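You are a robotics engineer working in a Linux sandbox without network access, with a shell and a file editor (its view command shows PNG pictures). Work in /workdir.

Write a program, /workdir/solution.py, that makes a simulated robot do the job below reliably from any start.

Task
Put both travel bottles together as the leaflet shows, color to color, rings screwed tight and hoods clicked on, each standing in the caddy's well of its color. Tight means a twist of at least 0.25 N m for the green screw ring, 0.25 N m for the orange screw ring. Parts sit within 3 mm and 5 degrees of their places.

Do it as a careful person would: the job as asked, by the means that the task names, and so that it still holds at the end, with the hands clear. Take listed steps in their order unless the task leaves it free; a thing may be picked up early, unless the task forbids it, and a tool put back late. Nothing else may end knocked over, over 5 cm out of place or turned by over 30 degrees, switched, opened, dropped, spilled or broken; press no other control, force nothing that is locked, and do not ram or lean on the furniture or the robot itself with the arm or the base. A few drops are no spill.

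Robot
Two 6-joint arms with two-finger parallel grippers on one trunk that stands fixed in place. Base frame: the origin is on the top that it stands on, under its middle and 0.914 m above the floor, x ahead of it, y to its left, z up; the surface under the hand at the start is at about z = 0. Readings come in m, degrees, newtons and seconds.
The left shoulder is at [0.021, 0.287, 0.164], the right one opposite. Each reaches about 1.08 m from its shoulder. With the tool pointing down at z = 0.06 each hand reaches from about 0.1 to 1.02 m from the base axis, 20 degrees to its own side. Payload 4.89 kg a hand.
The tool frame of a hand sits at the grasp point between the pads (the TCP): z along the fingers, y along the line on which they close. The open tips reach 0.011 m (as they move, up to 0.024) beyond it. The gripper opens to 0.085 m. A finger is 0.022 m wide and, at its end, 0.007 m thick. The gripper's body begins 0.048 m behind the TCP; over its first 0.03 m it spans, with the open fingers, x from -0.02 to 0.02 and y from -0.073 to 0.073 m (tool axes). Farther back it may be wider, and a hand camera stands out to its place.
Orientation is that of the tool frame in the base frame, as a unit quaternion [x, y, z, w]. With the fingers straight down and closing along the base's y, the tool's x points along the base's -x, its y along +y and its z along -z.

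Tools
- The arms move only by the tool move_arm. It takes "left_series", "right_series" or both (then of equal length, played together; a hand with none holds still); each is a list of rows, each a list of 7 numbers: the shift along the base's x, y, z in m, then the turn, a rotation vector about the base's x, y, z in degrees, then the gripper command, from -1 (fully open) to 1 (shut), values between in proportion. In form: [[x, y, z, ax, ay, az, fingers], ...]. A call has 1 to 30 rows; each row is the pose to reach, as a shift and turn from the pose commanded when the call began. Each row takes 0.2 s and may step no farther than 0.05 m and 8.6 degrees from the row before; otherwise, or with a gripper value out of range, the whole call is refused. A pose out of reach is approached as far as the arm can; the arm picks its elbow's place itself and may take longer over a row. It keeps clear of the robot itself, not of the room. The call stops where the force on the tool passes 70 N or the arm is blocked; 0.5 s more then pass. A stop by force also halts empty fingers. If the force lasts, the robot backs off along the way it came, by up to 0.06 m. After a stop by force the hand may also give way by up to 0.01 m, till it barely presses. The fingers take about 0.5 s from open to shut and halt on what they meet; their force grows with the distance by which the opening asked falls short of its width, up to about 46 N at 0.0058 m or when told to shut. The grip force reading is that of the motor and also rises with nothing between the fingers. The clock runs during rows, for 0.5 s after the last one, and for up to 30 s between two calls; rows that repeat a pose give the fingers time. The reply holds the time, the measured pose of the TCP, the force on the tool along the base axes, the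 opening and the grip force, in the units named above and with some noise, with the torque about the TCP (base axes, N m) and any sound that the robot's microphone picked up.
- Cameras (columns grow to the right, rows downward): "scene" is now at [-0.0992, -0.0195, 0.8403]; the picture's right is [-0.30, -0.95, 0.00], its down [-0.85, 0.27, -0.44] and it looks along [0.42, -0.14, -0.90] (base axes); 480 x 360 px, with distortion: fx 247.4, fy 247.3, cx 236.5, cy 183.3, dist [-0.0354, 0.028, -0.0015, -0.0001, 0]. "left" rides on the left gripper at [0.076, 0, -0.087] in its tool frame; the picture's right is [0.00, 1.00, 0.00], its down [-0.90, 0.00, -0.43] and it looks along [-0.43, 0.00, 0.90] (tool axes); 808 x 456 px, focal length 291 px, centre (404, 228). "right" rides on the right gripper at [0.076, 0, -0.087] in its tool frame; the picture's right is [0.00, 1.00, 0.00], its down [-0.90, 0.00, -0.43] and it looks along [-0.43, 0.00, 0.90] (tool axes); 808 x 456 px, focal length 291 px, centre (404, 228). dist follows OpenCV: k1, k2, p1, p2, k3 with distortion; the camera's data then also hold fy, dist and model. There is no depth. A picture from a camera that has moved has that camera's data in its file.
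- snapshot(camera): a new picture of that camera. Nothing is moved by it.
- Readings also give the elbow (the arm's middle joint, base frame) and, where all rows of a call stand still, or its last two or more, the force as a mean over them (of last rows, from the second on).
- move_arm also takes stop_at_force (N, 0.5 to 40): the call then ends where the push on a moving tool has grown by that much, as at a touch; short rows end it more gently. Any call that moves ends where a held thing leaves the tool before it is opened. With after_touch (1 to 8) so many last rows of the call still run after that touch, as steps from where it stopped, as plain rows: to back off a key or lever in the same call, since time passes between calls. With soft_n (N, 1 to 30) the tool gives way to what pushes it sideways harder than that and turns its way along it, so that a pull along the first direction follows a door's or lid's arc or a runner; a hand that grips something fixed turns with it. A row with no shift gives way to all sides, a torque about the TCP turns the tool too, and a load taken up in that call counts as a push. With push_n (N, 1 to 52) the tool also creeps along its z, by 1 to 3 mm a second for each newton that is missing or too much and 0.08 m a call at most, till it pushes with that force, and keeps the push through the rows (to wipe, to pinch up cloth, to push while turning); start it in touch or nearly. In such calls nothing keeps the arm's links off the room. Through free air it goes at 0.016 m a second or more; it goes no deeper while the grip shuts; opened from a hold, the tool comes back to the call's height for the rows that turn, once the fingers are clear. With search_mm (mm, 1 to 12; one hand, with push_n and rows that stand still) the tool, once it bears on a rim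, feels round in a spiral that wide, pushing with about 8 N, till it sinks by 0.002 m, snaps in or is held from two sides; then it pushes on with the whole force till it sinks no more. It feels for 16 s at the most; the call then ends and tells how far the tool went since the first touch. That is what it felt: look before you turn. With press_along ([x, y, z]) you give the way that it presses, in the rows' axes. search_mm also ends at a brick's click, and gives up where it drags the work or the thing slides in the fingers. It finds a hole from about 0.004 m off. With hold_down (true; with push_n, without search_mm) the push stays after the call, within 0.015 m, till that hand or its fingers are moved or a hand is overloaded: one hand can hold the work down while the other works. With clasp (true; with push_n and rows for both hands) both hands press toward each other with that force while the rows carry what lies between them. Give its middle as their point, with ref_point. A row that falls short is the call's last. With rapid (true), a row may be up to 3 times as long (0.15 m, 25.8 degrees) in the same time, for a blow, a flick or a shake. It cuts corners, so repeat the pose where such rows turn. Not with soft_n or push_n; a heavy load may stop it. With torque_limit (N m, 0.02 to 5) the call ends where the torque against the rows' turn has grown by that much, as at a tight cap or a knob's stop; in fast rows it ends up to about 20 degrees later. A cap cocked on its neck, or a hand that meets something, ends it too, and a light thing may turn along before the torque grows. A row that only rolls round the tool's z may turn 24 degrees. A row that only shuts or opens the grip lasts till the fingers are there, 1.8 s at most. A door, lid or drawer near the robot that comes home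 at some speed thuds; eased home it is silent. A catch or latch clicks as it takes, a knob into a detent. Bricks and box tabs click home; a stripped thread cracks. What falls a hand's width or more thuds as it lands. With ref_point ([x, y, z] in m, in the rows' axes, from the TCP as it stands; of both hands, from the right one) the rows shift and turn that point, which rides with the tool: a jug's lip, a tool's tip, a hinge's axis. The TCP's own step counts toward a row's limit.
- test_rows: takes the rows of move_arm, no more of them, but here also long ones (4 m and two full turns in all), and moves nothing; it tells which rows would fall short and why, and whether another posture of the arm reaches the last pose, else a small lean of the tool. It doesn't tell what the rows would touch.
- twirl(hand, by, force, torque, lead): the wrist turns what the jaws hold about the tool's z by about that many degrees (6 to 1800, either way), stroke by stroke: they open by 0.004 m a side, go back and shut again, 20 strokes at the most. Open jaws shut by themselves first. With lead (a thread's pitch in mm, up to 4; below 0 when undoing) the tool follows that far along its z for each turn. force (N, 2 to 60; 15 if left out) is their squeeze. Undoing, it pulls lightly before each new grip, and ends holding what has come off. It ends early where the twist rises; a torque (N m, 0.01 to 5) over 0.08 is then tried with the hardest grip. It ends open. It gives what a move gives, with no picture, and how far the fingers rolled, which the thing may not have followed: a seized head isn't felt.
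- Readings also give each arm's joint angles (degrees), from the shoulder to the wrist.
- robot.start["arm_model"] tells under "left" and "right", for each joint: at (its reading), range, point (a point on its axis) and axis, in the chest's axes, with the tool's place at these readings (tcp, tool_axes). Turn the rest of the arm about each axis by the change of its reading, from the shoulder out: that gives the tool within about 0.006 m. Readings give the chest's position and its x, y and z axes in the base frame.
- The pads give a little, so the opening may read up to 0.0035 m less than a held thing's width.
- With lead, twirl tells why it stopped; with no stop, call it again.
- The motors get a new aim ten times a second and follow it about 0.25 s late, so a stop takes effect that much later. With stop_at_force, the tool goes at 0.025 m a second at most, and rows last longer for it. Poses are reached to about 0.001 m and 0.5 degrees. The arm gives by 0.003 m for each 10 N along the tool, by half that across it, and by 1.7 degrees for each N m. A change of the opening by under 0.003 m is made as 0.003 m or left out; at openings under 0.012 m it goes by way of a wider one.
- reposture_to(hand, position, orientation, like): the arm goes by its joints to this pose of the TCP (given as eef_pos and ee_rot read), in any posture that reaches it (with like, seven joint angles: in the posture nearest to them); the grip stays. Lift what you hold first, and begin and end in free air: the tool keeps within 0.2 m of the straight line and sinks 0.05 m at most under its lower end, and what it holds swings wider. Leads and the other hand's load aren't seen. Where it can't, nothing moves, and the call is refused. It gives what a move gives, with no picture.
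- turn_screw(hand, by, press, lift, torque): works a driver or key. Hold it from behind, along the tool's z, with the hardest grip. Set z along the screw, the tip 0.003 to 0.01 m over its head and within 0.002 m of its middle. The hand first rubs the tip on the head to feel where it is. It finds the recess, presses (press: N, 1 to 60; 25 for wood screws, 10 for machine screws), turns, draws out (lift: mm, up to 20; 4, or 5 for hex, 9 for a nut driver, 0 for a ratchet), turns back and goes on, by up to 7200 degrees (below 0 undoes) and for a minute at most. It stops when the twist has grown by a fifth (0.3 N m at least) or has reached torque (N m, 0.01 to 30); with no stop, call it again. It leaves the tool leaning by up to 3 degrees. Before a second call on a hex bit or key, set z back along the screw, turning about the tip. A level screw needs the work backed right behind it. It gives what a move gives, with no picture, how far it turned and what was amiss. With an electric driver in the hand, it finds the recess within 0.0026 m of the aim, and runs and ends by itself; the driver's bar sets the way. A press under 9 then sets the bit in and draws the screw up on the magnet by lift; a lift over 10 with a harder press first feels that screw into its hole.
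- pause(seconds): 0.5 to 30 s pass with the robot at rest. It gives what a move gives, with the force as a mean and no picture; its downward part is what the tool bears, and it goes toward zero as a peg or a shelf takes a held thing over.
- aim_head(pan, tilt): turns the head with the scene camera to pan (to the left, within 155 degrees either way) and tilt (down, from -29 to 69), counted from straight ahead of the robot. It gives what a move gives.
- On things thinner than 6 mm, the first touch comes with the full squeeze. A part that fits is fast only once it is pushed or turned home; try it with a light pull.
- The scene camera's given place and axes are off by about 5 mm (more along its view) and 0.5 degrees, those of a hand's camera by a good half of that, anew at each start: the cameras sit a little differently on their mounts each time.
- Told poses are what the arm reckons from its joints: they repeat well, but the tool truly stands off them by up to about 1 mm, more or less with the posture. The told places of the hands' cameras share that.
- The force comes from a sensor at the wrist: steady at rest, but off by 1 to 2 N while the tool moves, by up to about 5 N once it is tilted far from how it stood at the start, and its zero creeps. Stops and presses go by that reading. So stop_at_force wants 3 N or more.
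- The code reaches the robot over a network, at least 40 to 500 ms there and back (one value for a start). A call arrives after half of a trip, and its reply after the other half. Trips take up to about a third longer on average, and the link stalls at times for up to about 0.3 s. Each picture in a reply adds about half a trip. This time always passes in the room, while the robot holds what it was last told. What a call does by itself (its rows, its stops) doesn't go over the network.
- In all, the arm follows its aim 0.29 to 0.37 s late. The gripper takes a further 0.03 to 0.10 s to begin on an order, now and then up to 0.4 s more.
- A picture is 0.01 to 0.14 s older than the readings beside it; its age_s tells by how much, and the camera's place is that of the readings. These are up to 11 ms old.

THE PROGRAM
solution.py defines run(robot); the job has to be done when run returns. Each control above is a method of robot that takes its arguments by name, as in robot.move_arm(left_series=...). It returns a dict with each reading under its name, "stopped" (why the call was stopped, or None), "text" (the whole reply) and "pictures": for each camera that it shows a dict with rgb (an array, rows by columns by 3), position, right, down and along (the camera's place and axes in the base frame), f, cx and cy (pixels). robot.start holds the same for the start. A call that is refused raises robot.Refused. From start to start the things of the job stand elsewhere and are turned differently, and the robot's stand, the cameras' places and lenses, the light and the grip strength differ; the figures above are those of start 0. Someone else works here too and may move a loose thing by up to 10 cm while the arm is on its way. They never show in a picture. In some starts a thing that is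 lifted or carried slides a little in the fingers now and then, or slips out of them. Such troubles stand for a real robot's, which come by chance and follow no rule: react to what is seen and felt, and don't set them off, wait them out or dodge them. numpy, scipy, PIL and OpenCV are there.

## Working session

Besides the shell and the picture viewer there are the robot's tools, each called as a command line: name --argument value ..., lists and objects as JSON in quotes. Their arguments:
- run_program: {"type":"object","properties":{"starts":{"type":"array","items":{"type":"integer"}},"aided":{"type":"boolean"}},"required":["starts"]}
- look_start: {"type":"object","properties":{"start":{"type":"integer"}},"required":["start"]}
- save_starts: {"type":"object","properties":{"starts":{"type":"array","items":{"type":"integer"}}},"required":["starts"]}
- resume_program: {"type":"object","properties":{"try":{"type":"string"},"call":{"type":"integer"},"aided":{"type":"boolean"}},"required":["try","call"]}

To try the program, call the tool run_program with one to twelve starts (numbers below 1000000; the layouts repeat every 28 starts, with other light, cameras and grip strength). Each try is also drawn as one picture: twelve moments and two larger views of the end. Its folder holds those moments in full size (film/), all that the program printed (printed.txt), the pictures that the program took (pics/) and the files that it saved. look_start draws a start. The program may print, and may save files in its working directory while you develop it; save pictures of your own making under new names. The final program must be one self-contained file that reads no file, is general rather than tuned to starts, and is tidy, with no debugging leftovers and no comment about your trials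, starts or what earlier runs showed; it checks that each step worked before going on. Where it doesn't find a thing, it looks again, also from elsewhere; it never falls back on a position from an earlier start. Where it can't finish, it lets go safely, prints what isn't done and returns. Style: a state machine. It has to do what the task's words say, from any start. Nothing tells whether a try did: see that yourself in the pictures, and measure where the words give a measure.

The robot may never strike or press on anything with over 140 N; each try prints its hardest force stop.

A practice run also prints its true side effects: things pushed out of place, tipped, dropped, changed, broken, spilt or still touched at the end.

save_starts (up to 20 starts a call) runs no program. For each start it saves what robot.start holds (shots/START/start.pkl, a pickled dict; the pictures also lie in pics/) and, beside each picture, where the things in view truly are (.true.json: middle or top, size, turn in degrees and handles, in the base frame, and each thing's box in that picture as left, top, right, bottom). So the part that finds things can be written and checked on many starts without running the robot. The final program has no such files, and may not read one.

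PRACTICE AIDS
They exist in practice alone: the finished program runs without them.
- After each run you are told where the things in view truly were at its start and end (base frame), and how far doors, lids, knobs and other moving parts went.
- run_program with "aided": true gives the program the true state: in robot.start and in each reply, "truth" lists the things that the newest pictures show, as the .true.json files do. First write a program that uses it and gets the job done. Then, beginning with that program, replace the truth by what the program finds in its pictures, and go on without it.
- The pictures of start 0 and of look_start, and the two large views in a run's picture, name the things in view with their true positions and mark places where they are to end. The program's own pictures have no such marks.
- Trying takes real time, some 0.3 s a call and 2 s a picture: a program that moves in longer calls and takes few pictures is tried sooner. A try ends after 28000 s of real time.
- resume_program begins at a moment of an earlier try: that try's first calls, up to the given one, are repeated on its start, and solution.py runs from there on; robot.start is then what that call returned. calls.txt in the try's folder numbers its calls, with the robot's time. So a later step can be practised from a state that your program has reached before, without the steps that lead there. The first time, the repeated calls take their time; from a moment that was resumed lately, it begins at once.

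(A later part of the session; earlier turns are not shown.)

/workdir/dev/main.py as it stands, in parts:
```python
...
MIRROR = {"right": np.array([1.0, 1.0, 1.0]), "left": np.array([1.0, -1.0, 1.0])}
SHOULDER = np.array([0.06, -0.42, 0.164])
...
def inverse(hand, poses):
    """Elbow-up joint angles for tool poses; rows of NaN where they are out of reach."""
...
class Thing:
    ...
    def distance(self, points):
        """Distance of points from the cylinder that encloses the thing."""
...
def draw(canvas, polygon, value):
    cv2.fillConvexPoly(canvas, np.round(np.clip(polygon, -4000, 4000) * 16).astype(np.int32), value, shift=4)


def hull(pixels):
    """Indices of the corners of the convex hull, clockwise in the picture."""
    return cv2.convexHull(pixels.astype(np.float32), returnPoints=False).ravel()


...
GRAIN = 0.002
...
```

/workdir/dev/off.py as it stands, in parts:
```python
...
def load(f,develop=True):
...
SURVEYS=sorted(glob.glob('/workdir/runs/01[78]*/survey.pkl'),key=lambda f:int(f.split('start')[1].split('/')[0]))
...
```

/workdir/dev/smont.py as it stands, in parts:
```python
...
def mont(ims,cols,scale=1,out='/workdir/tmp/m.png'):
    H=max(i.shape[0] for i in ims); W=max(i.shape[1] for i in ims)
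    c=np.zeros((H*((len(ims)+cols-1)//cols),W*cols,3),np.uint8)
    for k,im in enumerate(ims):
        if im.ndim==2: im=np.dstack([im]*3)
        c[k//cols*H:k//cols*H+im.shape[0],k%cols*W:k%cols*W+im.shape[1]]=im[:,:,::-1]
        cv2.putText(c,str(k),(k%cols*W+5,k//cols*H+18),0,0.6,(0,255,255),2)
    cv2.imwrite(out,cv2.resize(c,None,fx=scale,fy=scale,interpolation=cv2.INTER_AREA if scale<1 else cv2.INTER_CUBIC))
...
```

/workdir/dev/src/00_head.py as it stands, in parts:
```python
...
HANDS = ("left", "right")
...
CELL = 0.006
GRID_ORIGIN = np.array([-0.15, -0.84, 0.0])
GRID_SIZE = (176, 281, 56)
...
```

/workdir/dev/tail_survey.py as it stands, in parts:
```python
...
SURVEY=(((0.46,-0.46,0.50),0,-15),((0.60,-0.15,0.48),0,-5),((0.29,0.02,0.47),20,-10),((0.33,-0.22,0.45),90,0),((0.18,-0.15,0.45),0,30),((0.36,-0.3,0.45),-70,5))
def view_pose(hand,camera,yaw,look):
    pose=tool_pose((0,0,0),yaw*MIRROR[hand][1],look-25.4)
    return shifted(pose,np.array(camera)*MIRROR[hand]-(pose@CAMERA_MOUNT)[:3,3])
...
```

```bash
cd /workdir; cat dev/src/30_find.py dev/src/40_plan.py dev/tail_survey.py dev/off.py tmp/t11.py dev/build.py
```

```text
# ---------------------------------------------------------------- finding things

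PATCH = 96


class Silhouette:
    """How a thing at a given pose would show in a picture, drawn on a small square patch."""

    def __init__(self, picture, thing, pose, others):
        shape = thing.shape
        self.picture, self.tone = picture, picture.tones[thing.colour]
        self.usable = False
        middle, self.depth = picture.project(transform(pose, UP * shape.height / 2))
        if self.depth < 0.06 or np.any(middle < -30) or np.any(middle > np.add(picture.size, 30)):
            return
        self.solids = [self.polygon(pose, piece) for piece in shape.pieces]
        self.holes = [self.polygon(pose, [end]) for end in shape.bore or []]
        if shape.clear:
            level = 1000 * transform(np.linalg.inv(pose), picture.pose[:3, 3])[2]
            low, high = shape.pieces[0]
            self.holes = [self.polygon(pose, [end]) for end, faces in
                          ((low, level < low[1]), (high, level > high[1])) if faces]
        corners = np.vstack([pixels for _, pixels in self.solids])
        self.zoom = PATCH / (1.4 * np.ptp(corners, axis=0).max())
        self.corner = (corners.min(0) + corners.max(0) - PATCH / self.zoom) / 2
        self.mask = self.paint(self.solids).max(0)
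        if self.holes:
            self.mask &= ~self.paint(self.holes).min(0)
        self.visible = self.cut(picture.robot_depth) > self.depth
        for other in others:
            spot, depth = picture.project(other.centre)
            if 0.05 < depth < self.depth and np.linalg.norm(spot - middle) * depth < 0.12 * picture.lens[0, 0]:
                profiles = [other.shape.clear] if other.shape.clear else other.shape.pieces
                self.visible &= ~self.paint([self.polygon(other.pose, p) for p in profiles]).max(0)
        self.shown = (self.mask & self.visible).sum()
        self.usable = self.shown > max(0.3 * self.mask.sum(), 25 * self.zoom ** 2)

    def polygon(self, pose, profile):
        points = transform(pose, circles(profile)).reshape(-1, 3)
        pixels = self.picture.project(points)[0]
        corners = hull(pixels)
        return points[corners], pixels[corners]

    def paint(self, polygons):
        layers = np.zeros((len(polygons), PATCH, PATCH), np.uint8)
        for layer, (_, pixels) in zip(layers, polygons):
            draw(layer, (pixels - self.corner) * self.zoom, 1)
        return layers > 0

    def cut(self, image):
        scaling = np.column_stack([np.eye(2) / self.zoom, self.corner])
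        return cv2.warpAffine(image, scaling, (PATCH, PATCH), flags=cv2.INTER_LINEAR | cv2.WARP_INVERSE_MAP)

    def overlap(self):
        """How well the colour fills the silhouette and stays within it, from 0 to 1."""
        tone = np.clip(self.cut(self.tone) / 128 - 0.4, 0, 1) * self.visible
        inside = cv2.distanceTransform(self.mask.astype(np.uint8), cv2.DIST_L2, 3)
        outside = cv2.distanceTransform((~self.mask).astype(np.uint8), cv2.DIST_L2, 3)
        core = (inside > 0.5 * self.zoom + 0.5) & self.visible
        fringe = (outside > 0.7 * self.zoom + 0.5) & (outside < 12)
        return tone[core].sum() / (core.sum() + tone[fringe].sum() + 1)

    def edges(self, reach):
        """Points of the outline, their outward normals, and how far out the colour's edge is seen."""
        points, pixels, normals = [], [], []
        for sign, polygons in ((1, self.solids), (-1, self.holes)):
            for corners, spots in polygons:
                ring = np.hstack([corners, spots])
                ring = np.vstack([ring, ring[:1]])
                length = np.r_[0, np.linalg.norm(np.diff(ring[:, 3:], axis=0), axis=1).cumsum()]
                marks = np.arange(0, length[-1], 2.0)
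                here, after = (np.column_stack([np.interp(marks + ahead, length, column) for column in ring.T])
                               for ahead in (0, 0.05))
                points.append(here[:, :3])
                pixels.append(here[:, 3:])
                normals.append(sign * unit(after[:, 3:] - here[:, 3:])[:, ::-1] * [1, -1])
        points, pixels, normals = map(np.vstack, (points, pixels, normals))

        def at(layer, offset):
            spots = np.round((pixels - self.corner) * self.zoom + offset * normals).astype(int)
            return layer[tuple(np.clip(spots, 0, PATCH - 1).T[::-1])]

        margin = 2 * self.zoom + 1
        free = at(self.mask, -2) & ~at(self.mask, 2) & at(self.visible, margin) & at(self.visible, -margin)
        points, pixels, normals = points[free], pixels[free], normals[free]
        if not free.any():
            return points, normals, np.zeros(0)

        def across(image, offsets):
            return self.picture.sample(image, pixels[:, None] + offsets[..., None] * normals[:, None])

        span = max(reach * self.picture.lens[0, 0] / self.depth, 2.0)
        steps = np.arange(-span - 1.5, span + 1.6, 0.5)
        tone = across(self.tone, steps) / 255
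        drop = ndimage.uniform_filter1d(tone[:, :-6] - tone[:, 6:], 3, axis=1)
        best = (drop - 0.25 * np.abs(steps[3:-3]) / span).argmax(1)
        offsets = steps[3:-3][best]
        for _ in range(2):
            colours = across(self.picture.colours, offsets[:, None] + np.linspace(-2, 2, 9))
            contrast = colours[:, 0] - colours[:, -1]
            share = np.einsum("nkc,nc->nk", colours - colours[:, -1:], contrast) / ((contrast ** 2).sum(1) + 1)[:, None]
            offsets = offsets + np.clip((share.sum(1) - 4.5) / 2, -0.8, 0.8)
        found = drop[np.arange(len(best)), best] > 0.3
        return points[found], normals[found], offsets[found]


def silhouettes(thing, pose, pictures, others):
    views = (Silhouette(picture, thing, pose, others) for picture in pictures)
    return [view for view in views if view.usable]


def agreement(thing, pose, pictures, others):
    """How well the better half of the pictures agrees with the pose; None if none would show it."""
    scores = sorted((view.overlap() for view in silhouettes(thing, pose, pictures, others)), reverse=True)
    return np.mean(scores[:max(2, (len(scores) + 1) // 2)]) if scores else None


def motions(shifts=(), turns=()):
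    """Ways in which a pose may be off, each as long as its likely size."""
    return np.array([[*shift, 0, 0, 0] for shift in shifts] + [[0, 0, 0, *turn] for turn in turns])


SLIDING = motions(0.03 * np.eye(3)[:2])
ROLLING = motions(0.03 * np.eye(3)[:2], [UP])


def fit(thing, pose, pictures, others, freedom, reaches=(0.008, 0.004, 0.002, 0.001), pivot=None):
    """Moves a pose, in the given ways, until the thing's outline meets its edges in the pictures."""
    pivot = transform(pose, UP * thing.shape.height / 2) if pivot is None else pivot
    start, amounts = pose, np.zeros(len(freedom))
    for reach in reaches:
        slopes, misses, slack = [], [], []
        for view in silhouettes(thing, pose, pictures, others):
            points, normals, offsets = view.edges(reach)
            speeds = freedom[:, None, :3] + np.cross(freedom[:, None, 3:], points - pivot)
            flow = view.picture.project(points + 1e-3 * speeds)[0] - view.picture.project(points)[0]
            slopes.append(1e3 * (flow * normals).sum(-1).T)
            misses.append(offsets)
            slack.append(np.full(len(offsets), 0.5 + 0.15 * reach * view.picture.lens[0, 0] / view.depth))
        if sum(map(len, misses)) < 8:
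            break
        slopes, misses, slack = map(np.concatenate, (slopes, misses, slack))
        step = np.zeros(len(freedom))
        for leniency in (4, 2, 1, 1, 1):
            weights = 0.5 / (1 + ((misses - slopes @ step) / (leniency * slack)) ** 2) / slack ** 2
            step = np.linalg.solve(slopes.T * weights @ slopes + np.eye(len(freedom)),
                                   slopes.T @ (weights * misses) - amounts)
        amounts += step
        change = amounts @ freedom
        pose = make_pose(pivot + change[:3], change[3:]) @ shifted(start, -pivot)
    return pose


def blobs(thing, pictures):
    """Per picture, the middles of patches of the thing's colour and about its size."""
    for picture in pictures:
        mask = ((picture.tones[thing.colour] > 140) & (picture.robot_depth > 0)).astype(np.uint8)
        if thing.colour == "grey":
            mask = cv2.morphologyEx(mask, cv2.MORPH_OPEN, np.ones((5, 5), np.uint8))
        _, _, stats, middles = cv2.connectedComponentsWithStats(mask)
        scale = picture.project(picture.cast(middles, 0.03))[1] / picture.lens[0, 0]
        share = stats[:, cv2.CC_STAT_AREA] * scale ** 2 / (np.pi * thing.shape.radius ** 2)
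        yield picture, middles[(share > 0.1) & (share < 4.5) & (stats[:, cv2.CC_STAT_AREA] > 30)]


WORK_AREA = np.array([[-0.12, -0.78], [0.72, 0.78]])


def search(thing, pictures, others, near=None, rests=None):
    """The best pose on the counter for a thing, and how well the pictures agree with it."""
    shape = thing.shape
    found = []
    for tilt in rests or shape.rests:
        upright = tilt in (0, 180)
        middle = transform(resting(shape, (0, 0), tilt), UP * np.mean(sum(shape.pieces, []), axis=0)[1] / 1000)
        places = [picture.cast(middles, middle[2]) for picture, middles in blobs(thing, pictures)]
        if shape.clear and upright:
            # Only the near side of the band shows.
            places = [spots + 0.02 * unit((spots - picture.pose[:3, 3]) * [1, 1, 0])
                      for spots, picture in zip(places, pictures)]
        places = np.vstack(places)
        places = places[np.all((places[:, :2] > WORK_AREA[0]) & (places[:, :2] < WORK_AREA[1]), axis=1)]
        if near is not None:
            places = places[np.linalg.norm(places[:, :2] - near[:2], axis=1) < 0.2]
        for other in others:
            places = places[other.distance(places) > 0.004]
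        guesses = []
        while len(places):
            close = np.linalg.norm(places[:, None] - places, axis=2) < 0.012
            group = close[close.sum(1).argmax()]
            if group.sum() < min(2, len(pictures) / 4):
                break
            for heading in [0] if upright else range(0, 360, 30):
                pose = resting(shape, places[group].mean(0) - transform(spun(heading), middle), tilt, heading)
                guesses.append((agreement(thing, pose, pictures, others) or 0, pose))
            places = places[~group]
        for score, pose in sorted(guesses, key=lambda guess: -guess[0])[:4]:
            if score > 0.2:
                pose = fit(thing, pose, pictures, others, SLIDING if upright else ROLLING)
                found.append(((agreement(thing, pose, pictures, others) or 0) - 0.02 * (tilt != 0), pose))
    return max(found, key=lambda pair: pair[0], default=(0.0, None))


def carve(pictures, counter, things):
    """The cells up to CEILING that no picture looks through, to the counter or to a known thing."""
    layers = int(CEILING / CELL)
    free, hidden = np.zeros((2, *GRID_SIZE[:2], layers), np.uint8)
    for picture, bare in zip(pictures, counter):
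        sight = 9.0 * cv2.warpPerspective(bare, picture.plane(0.0, GRAIN), picture.size).astype(np.float32)
        sight[picture.cast(np.dstack(np.meshgrid(*map(np.arange, picture.size))))[..., 0] < GRID_ORIGIN[0]] = 0
        for thing in things:
            view = Silhouette(picture, thing, thing.pose, [other for other in things if other is not thing])
            if view.usable and view.overlap() > 0.65:
                wider = 1000 * thing.shape.radius + 7
                _, pixels = view.polygon(thing.pose, [(wider, -3), (wider, 1000 * thing.shape.height + 3)])
                patch = np.zeros_like(sight)
                draw(patch, pixels, view.depth + thing.shape.radius)
                sight = np.maximum(sight, patch)
        sight[picture.robot_depth == 0] = 0
        for layer in range(layers):
            depths = picture.depths(layer * CELL, CELL)
            free[..., layer] += picture.flatten(sight, layer * CELL, CELL) > np.abs(depths)
            hidden[..., layer] += picture.flatten(picture.robot_depth, layer * CELL, CELL) > 8
    solid = np.zeros(GRID_SIZE, bool)
    solid[..., :layers] = (free == 0) & (hidden >= 2)
    cells = np.argwhere(solid)
    points = GRID_ORIGIN + CELL * cells
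    explained = points[:, 0] < 0.12
    for thing in things:
        explained |= thing.distance(points) < 0.008
    solid[tuple(cells[explained].T)] = False
    return ndimage.binary_opening(solid, np.ones((2, 2, 2)))


# ---------------------------------------------------------------- planning

ROOMY = 0.025


class Room:
    """What the arms must keep clear of: the mapped furniture and the known things."""

    def __init__(self):
        self.things = []
        unseen = np.zeros(GRID_SIZE, bool)
        unseen[int((0.25 - GRID_ORIGIN[0]) / CELL):, :, :int(CEILING / CELL)] = True
        self.fill(unseen)

    def fill(self, solid):
        self.distance = (ndimage.distance_transform_edt(~solid, CELL) - CELL / 2).astype(np.float32)

    def gaps(self, centres, radii, ignore=(), mapped=True):
        """For each ball, the gap to the nearest obstacle other than the counter."""
        cells = ((centres - GRID_ORIGIN) / CELL).reshape(-1, 3).T
        gaps = ndimage.map_coordinates(self.distance, cells, order=1, mode="nearest")
        gaps = gaps.reshape(centres.shape[:-1]) + np.maximum(centres[..., 2] - GRID_SIZE[2] * CELL, 0)
        gaps = np.where(mapped, gaps, 1.0)
        for thing in self.things:
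            if thing.pose is not None and thing not in ignore:
                gaps = np.minimum(gaps, thing.distance(centres))
        return gaps - radii


def joint_line(a, b):
    return np.linspace(a, b, int(np.abs(b - a).max() / 1.5) + 2)


class Planner:
    """Finds clear ways for one arm while the other stands still."""

    def __init__(self, body, room):
        self.body, self.room = body, room
        self.random = np.random.default_rng(0)

    def gaps(self, hand, joints, opening, load=None, ignore=(), other_arm=None):
        """Per posture, the room to spare from the robot and the gap to the surroundings."""
        centres, radii = arm_balls(hand, joints, opening)
        spare = robot_gap(hand, centres, radii, other_arm or self.body.balls(OTHER[hand]))
        floor = np.where(BALL_LINK == "foot", 1.0, centres[..., 2] - radii - 0.008 * (radii > 0.006))
        mapped = ~np.isin(BALL_LINK, ["foot", "shoulder", "upper"])
        gaps = self.room.gaps(centres, radii, ignore, mapped)
        gaps[:, BALL_LINK == "foot"] = 1.0
        gaps[:, BALL_LINK == "shoulder"] += ROOMY - 0.008
        gap = gaps.min(1)
        if load is not None:
            points = carried(forward(hand, joints), load[:, :3])
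            body = np.vstack([TRUNK, np.column_stack(other_arm or self.body.balls(OTHER[hand]))])
            own = ~np.isin(BALL_LINK, ["hand", "wrist3"])
            gap = np.min([gap, self.room.gaps(points, load[:, 3], ignore).min(1),
                          ball_gaps(points, load[:, 3], body[:, :3], body[:, 3]).min(1),
                          ball_gaps(points, load[:, 3], centres[:, own], radii[own]).min(1)], axis=0)
        return np.minimum(spare, 10 * floor.min(1)), gap

    def route(self, hand, goal, opening, load=None, ignore=()):
        """Closely spaced postures from the present one to the goal, or None."""
        ends = np.array([self.body.joints(hand), goal])
        end_spare, end_gap = self.gaps(hand, ends, opening, load, ignore)
        end_poses = forward(hand, ends)

        def clear(joints):
            spare, gap = self.gaps(hand, joints, opening, load, ignore)
            poses = forward(hand, joints)
            away = np.linalg.norm(poses[:, None, :3, 3] - end_poses[:, :3, 3], axis=2)
            needed = np.minimum((end_gap + 0.25 * away).min(1), ROOMY) - 0.003
            low = poses[:, 2, 3] < min(end_poses[:, 2, 3].min(), 0.16) - 0.02
            return (spare >= min(end_spare.min(), 0) - 0.001) & (gap >= needed) & ~low

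        def link(a, b):
            return clear(joint_line(a, b)).all()

        stops = self.over_the_top(hand, ends, link) or self.roundabout(ends, clear, link)
        if stops is None:
            return None
        return np.vstack([np.vstack([joint_line(a, b), [b]]) for a, b in zip(stops, stops[1:])])

    @staticmethod
    def over_the_top(hand, ends, link):
        """The direct way, or the lowest one that rises, crosses and comes down."""
        poses = forward(hand, ends)
        for height in (0, *np.arange(poses[:, 2, 3].min() + 0.03, 0.5, 0.04)):
            rise = np.maximum(height - poses[:, 2, 3], 0)
            raised = inverse(hand, shifted(poses, rise[:, None] * UP))
            stops = [ends[0], *raised[rise > 0], ends[1]]
            if not np.isnan(stops).any() and all(link(a, b) for a, b in zip(stops, stops[1:])):
                return stops
        return None

    def roundabout(self, ends, clear, link):
        """Grows a random tree from each end until they meet, then cuts the corners."""
        trees = [[[end]] for end in ends]
        low = np.maximum(ends.min(0) - 45, JOINT_MIN)
        high = np.minimum(ends.max(0) + 45, JOINT_MAX)
        for turn in range(500):
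            target = self.random.uniform(low, high)
            tips = []
            for side in (turn % 2, 1 - turn % 2):
                branch = min(trees[side], key=lambda way: np.abs(way[-1] - target).sum())
                line = joint_line(branch[-1], target)
                free = clear(line)
                reached = len(line) if free.all() else int(np.argmin(free))
                if reached < 4 and not free.all():
                    break
                target = line[reached - 1]
                trees[side].append(branch + [target])
                tips.append(target)
            if len(tips) == 2 and np.allclose(*tips):
                stops = trees[0][-1] + trees[1][-1][-2::-1]
                short, at = [stops[0]], 0
                while at < len(stops) - 1:
                    at = next(k for k in range(len(stops) - 1, at, -1)
                              if k == at + 1 or link(stops[at], stops[k]))
                    short.append(stops[at])
                return short
        return None


import pickle
SURVEY=(((0.46,-0.46,0.50),0,-15),((0.60,-0.15,0.48),0,-5),((0.29,0.02,0.47),20,-10),((0.33,-0.22,0.45),90,0),((0.18,-0.15,0.45),0,30),((0.36,-0.3,0.45),-70,5))
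def view_pose(hand,camera,yaw,look):
    pose=tool_pose((0,0,0),yaw*MIRROR[hand][1],look-25.4)
    return shifted(pose,np.array(camera)*MIRROR[hand]-(pose@CAMERA_MOUNT)[:3,3])
def run(robot):
    body=Body(robot); room=Room(); plan=Planner(body,room); pics=[]
    def keep(h,r):
        pics.append(dict(hand=h,pic=r['pictures'][h],truth=r.get('truth'),reading={k:v for k,v in body.reading.items() if k not in('pictures','truth','arm_model')}))
    def snap(h): keep(h,robot.snapshot(camera=h))
    def go(h,q):
        w=plan.route(h,q,OPEN)
        if w is None: print('no route',h,q); return False
        T=forward(h,w); ok=body.follow(h,T)
        if not ok: print(body.reading["text"])
        return ok
    for h in HANDS: keep(h,robot.start)
    for h in HANDS:
        p=body.pose(h); body.slide(h,shifted(p,UP*(0.38-p[2,3])))
    park=inverse('right',view_pose('right',*SURVEY[0]))[0]
    for h in HANDS:
        q=park.copy(); q[0]=body.joints(h)[0]
        if go(h,q): snap(h)
    for h in sorted(HANDS,key=lambda h:-body.joints(h)[0]): go(h,park)
    for h in HANDS:
        for v in SURVEY:
            if go(h,inverse(h,view_pose(h,*v))[0]): snap(h)
        go(h,park)
    pickle.dump(pics,open('survey.pkl','wb'))
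import sys; sys.path.insert(0,'/workdir/dev')
import pickle,glob,time,os,json
import main
from main import *
from smont import mont
np.set_printoptions(precision=4,suppress=True,linewidth=170)
class Fake:
    def __init__(s,r): s.start=r
CACHE='/workdir/tmp/cams.pkl'
def load(f,develop=True):
    P=pickle.load(open(f,'rb')); mounts={h:Camera() for h in HANDS}
    pics=[Picture(p['hand'],p['pic'],Body(Fake(p['reading'])),mounts[p['hand']]) for p in P]
    C=pickle.load(open(CACHE,'rb')) if os.path.exists(CACHE) else {}
    if f not in C:
        calibrate(pics,mounts); balance(pics,bare_counter(pics),mounts); C[f]={h:(mounts[h].mount,mounts[h].gain) for h in HANDS}; pickle.dump(C,open(CACHE,'wb'))
    for h in HANDS: mounts[h].mount,mounts[h].gain=C[f][h]
    if develop:
        for p in pics: p.develop()
    T={}
    for p,q in zip(P,pics):
        q.truth=p['truth']; q.reading=p['reading']
        for t in p['truth'] or []:
            if 'centre' in t and 'size' in t: T[t['name'],round(t['centre'][0]*25),round(t['centre'][1]*25)]=t
    return pics,mounts,list(T.values())
SURVEYS=sorted(glob.glob('/workdir/runs/01[78]*/survey.pkl'),key=lambda f:int(f.split('start')[1].split('/')[0]))
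def name(f): return f.split('/')[-2]
def mstr(m): return ' | '.join(str(np.round(np.r_[m[h][:3,3]*1000,Rotation.from_matrix(m[h][:3,:3]).as_rotvec(degrees=True)],2)) for h in HANDS)
def things():
    L=[Thing(s,c) for s in (WELL,BOTTLE,HOOD,RING) for c in ('green','orange')]
    return L+[Thing(VENT,'blue'),Thing(VENT,'blue'),Thing(TEAT,'grey'),Thing(TEAT,'grey')]
def true_centres(th,T):
    if th.shape is WELL:
        c=[t for t in T if 'caddy' in t['name']][0]; a=np.radians(c['yaw']); return [np.array(c['centre'])+(0.05 if th.colour=='orange' else -0.05)*np.array([np.cos(a),np.sin(a),0])]
    key={'bottle':th.colour+' travel','ring':th.colour+' screw','hood':th.colour+' bottle hood','vent':'vent','teat':'teat'}[th.shape.name]
    return [np.array(t['centre']) for t in T if key in t['name'] and 'centre' in t]
def err(th,T,pose=None):
    c=th.centre if pose is None else transform(pose,UP*th.shape.height/2)
    return min((1000*(c-x) for x in true_centres(th,T)),key=np.linalg.norm,default=np.full(3,np.nan))
def overlay(p,th,pose,others=(),S=4,size=None):
    v=Silhouette(p,th,pose,others)
    if not hasattr(v,'mask'): return np.zeros((PATCH*S,PATCH*S,3),np.uint8)
    z=v.zoom*S; A=np.column_stack([np.eye(2)/z,v.corner]); im=cv2.warpAffine(np.clip(p.colours*1.2,0,255).astype(np.uint8),A,(PATCH*S,PATCH*S),flags=cv2.INTER_CUBIC|cv2.WARP_INVERSE_MAP)
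    for _,px in v.solids+v.holes:
        for q in ((px-v.corner)*z).round().astype(int): cv2.circle(im,tuple(map(int,q)),0,(255,0,255),-1)
    P,N,O=v.edges(0.002)
    for q in ((p.project(P)[0]+N*O[:,None]-v.corner)*z).round().astype(int): cv2.circle(im,tuple(map(int,q)),1,(255,255,0),-1)
    cv2.putText(im,'%.2f'%v.overlap(),(30,18),0,0.55,(255,255,255),2)
    return im
import sys; sys.path.insert(0,'/workdir/dev')
from off import *
ims=[]
for f in SURVEYS[:12]:
    pics,m,T=load(f); known=[]; s=''
    for th in things():
        sc,pose=search(th,pics,known,rests=(0,))
        if sc<0.65: sc,pose=search(th,pics,known)
        th.pose=pose; known.append(th); s+=f' {sc:.2f}'
    t=time.time(); solid=carve(pics,bare_counter(pics),known); print(name(f),s,time.time()-t)
    H=(solid*np.arange(GRID_SIZE[2])).max(2)*CELL; im=cv2.applyColorMap((H/0.28*255).astype(np.uint8),cv2.COLORMAP_TURBO)[:,:,::-1].copy(); im[~solid.any(2)]=0
    im=cv2.resize(im,None,fx=2,fy=2,interpolation=0)
    for th in known: cv2.circle(im,tuple(((th.centre-GRID_ORIGIN)[1::-1]/CELL*2).astype(int).tolist()),int(th.shape.radius/CELL*2),(255,255,255),1)
    for t in T:
        if any(w in t['name'] for w in('leaflet','drying','pothos','sealed')):
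            b=cv2.boxPoints(((t['centre'][0]*1000,t['centre'][1]*1000),(t['size'][0]*1000,t['size'][1]*1000),t['yaw']))/1000
            cv2.polylines(im,[((b-GRID_ORIGIN[:2])[:,::-1]/CELL*2).astype(np.int32)],True,(255,0,255),1)
    ims.append(im)
mont(ims,3,1)
import glob,sys
src=''.join(open(f).read() for f in sorted(glob.glob('/workdir/dev/src/[0-9]*.py')))
open('/workdir/dev/main.py','w').write(src)
tail=''.join(open(f).read() for f in sys.argv[1:])
open('/workdir/solution.py','w').write(src+tail)
```

```bash
cd /workdir; cat dev/smont.py; cat > tmp/t12.py <<'E'
import sys; sys.path.insert(0,'/workdir/dev')
from off import *
f=SURVEYS[int(sys.argv[1])]
pics,m,T=load(f)
print(f)
for t in T: print(t['name'],np.round(t['centre'],3),np.round(t['size'],3),t.get('yaw'))
mont([np.clip(p.colours*1.1,0,255).astype(np.uint8) for p in pics],4,0.6)
E
python3 tmp/t12.py 0
```

```text
import sys,pickle,cv2,numpy as np
def mont(ims,cols,scale=1,out='/workdir/tmp/m.png'):
    H=max(i.shape[0] for i in ims); W=max(i.shape[1] for i in ims)
    c=np.zeros((H*((len(ims)+cols-1)//cols),W*cols,3),np.uint8)
    for k,im in enumerate(ims):
        if im.ndim==2: im=np.dstack([im]*3)
        c[k//cols*H:k//cols*H+im.shape[0],k%cols*W:k%cols*W+im.shape[1]]=im[:,:,::-1]
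        cv2.putText(c,str(k),(k%cols*W+5,k//cols*H+18),0,0.6,(0,255,255),2)
    cv2.imwrite(out,cv2.resize(c,None,fx=scale,fy=scale,interpolation=cv2.INTER_AREA if scale<1 else cv2.INTER_CUBIC))
if __name__=='__main__':
    P=pickle.load(open(sys.argv[1],'rb')); mont([p['pic']['rgb'] for p in P],3,0.66)
/workdir/runs/017_start0/survey.pkl
bottle caddy [ 0.267 -0.042  0.019] [0.19  0.09  0.038] 36.0
green travel bottle [ 0.17  -0.491  0.053] [0.055 0.055 0.105] -55.0
bottle vent [ 0.481 -0.125  0.036] [0.041 0.041 0.073] 10.0
orange travel bottle [0.119 0.106 0.053] [0.055 0.055 0.105] 126.0
bottle vent [ 0.575 -0.192  0.036] [0.041 0.041 0.073] -57.0
bottle teat [0.208 0.133 0.02 ] [0.041 0.041 0.04 ] 169.0
green screw ring [ 0.254 -0.354  0.01 ] [0.057 0.057 0.019] 29.0
green bottle hood [ 0.068 -0.21   0.028] [0.059 0.059 0.056] 77.0
orange screw ring [0.282 0.229 0.01 ] [0.057 0.057 0.019] 67.0
orange bottle hood [ 0.239 -0.247  0.028] [0.059 0.059 0.056] 81.0
scanner cradle plug [0.68  0.03  0.068] [0.026 0.045 0.045] 90.0
bottle leaflet [0.498 0.217 0.133] [0.42  0.193 0.265] -93.0
stretch wrap roll [ 0.75  -0.4    0.075] [0.08 0.08 0.15] 90.0
label printer plug [ 0.68  -0.21   0.068] [0.026 0.045 0.045] 90.0
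packing tape roll [ 0.78  -0.52   0.024] [0.108 0.108 0.048] 90.0
card terminal plug [0.68  0.25  0.068] [0.026 0.045 0.045] 90.0
drying stand [ 0.43  -0.325  0.034] [0.12  0.06  0.068] -90.0
bottle teat [ 0.36  -0.482  0.02 ] [0.041 0.041 0.04 ] -83.0
sealed water bottle [0.65  0.49  0.101] [0.062 0.062 0.201] 90.0
```

View /workdir/tmp/m.png

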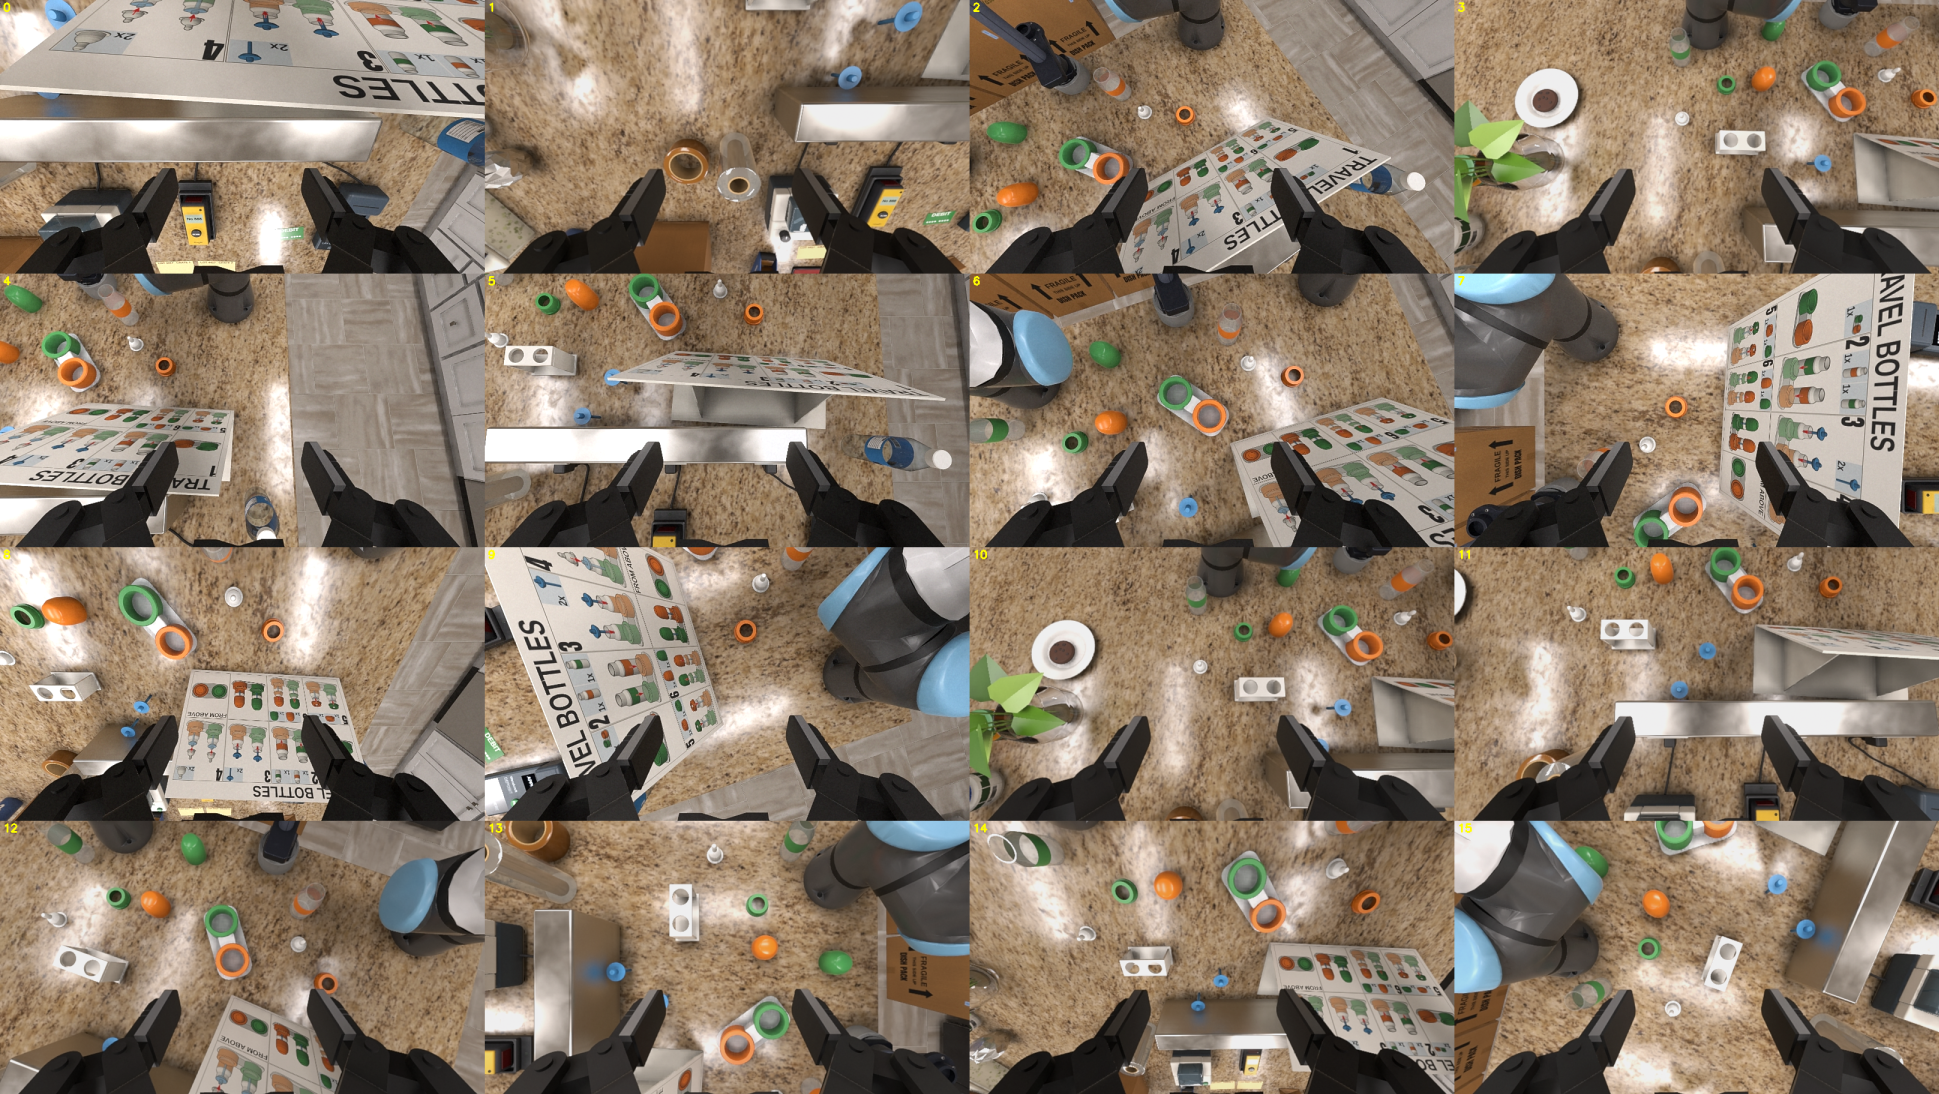

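```bash
cd /workdir; python3 - <<'E'
import re
p='dev/src/30_find.py'; s=open(p).read()
old=s[s.index("    solid = np.zeros(GRID_SIZE, bool)\n    solid[..., :layers] = (free == 0)"):]
new='''    solid = np.zeros(GRID_SIZE, bool)
    solid[..., :layers] = (free == 0) & (hidden >= 2)
    cells = np.argwhere(solid)
    points = GRID_ORIGIN + CELL * cells
    explained = points[:, 0] < 0.12
    for hand in HANDS:
        explained |= np.linalg.norm((points - SHOULDER * MIRROR[hand])[:, :2], axis=1) < 0.09
    for thing in things:
        explained |= thing.distance(points) < 0.008
    solid[tuple(cells[explained].T)] = False
    solid = ndimage.binary_opening(solid, np.ones((2, 2, 2)))

    # Whatever is there stands on the counter and overhangs its foot only so far.
    seen = np.argwhere(np.max(counter, axis=0))[::7, ::-1] * GRAIN / CELL
    top = np.zeros(GRID_SIZE[:2], np.uint8)
    draw(top, seen[hull(seen)], 1)
    feet = solid[..., 1] & solid[..., 4] & ndimage.binary_erosion(top, iterations=5)
    overhang = 0.015 + 0.35 * CELL * np.arange(GRID_SIZE[2])
    return solid & (ndimage.distance_transform_edt(~feet, CELL)[..., None] < overhang)


'''
open(p,'w').write(s.replace(old,new))
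p='dev/tail_survey.py'; s=open(p).read()
s=s.replace("((0.36,-0.3,0.45),-70,5))","((0.36,-0.3,0.45),-70,5),((0.3,-0.64,0.46),70,20),((0.74,-0.25,0.46),150,30))")
open(p,'w').write(s)
E
python3 dev/build.py dev/tail_survey.py
cat > tmp/t13.py <<'E'
import sys; sys.path.insert(0,'/workdir/dev')
from off import *
exec(open('/workdir/dev/tail_survey.py').read())
for v in SURVEY: print(v,inverse('right',view_pose('right',*v))[0].round(0), view_pose('right',*v)[:3,3])
E
python3 tmp/t13.py; python3 tmp/t11.py >/dev/null
```

```text
((0.46, -0.46, 0.5), 0, -15) [-18.  10.  72.  44. 102. -14.] [ 0.4615 -0.46    0.3845]
((0.6, -0.15, 0.48), 0, -5) [11. 39. 32. 41. 84. 10.] [ 0.6215 -0.15    0.3665]
((0.29, 0.02, 0.47), 20, -10) [40. 18. 67. 51. 78. 17.] [0.3009 0.024  0.3551]
((0.33, -0.22, 0.45), 90, 0) [ 33. -11. 101.  75. 111. -54.] [ 0.33   -0.1887  0.3388]
((0.18, -0.15, 0.45), 0, 30) [ 32. -27. 108.  85.  92.  31.] [ 0.2627 -0.15    0.3694]
((0.36, -0.3, 0.45), -70, 5) [-23. -24. 108.  70.  75.  46.] [ 0.374  -0.3384  0.342 ]
((0.3, -0.64, 0.46), 70, 20) [ -53.  -30.  110.   83.   95. -123.] [ 0.3231 -0.5766  0.3662]
((0.74, -0.25, 0.46), 150, 30) [   6.   22.   58.   76.   87. -144.] [ 0.6684 -0.2086  0.3794]
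```

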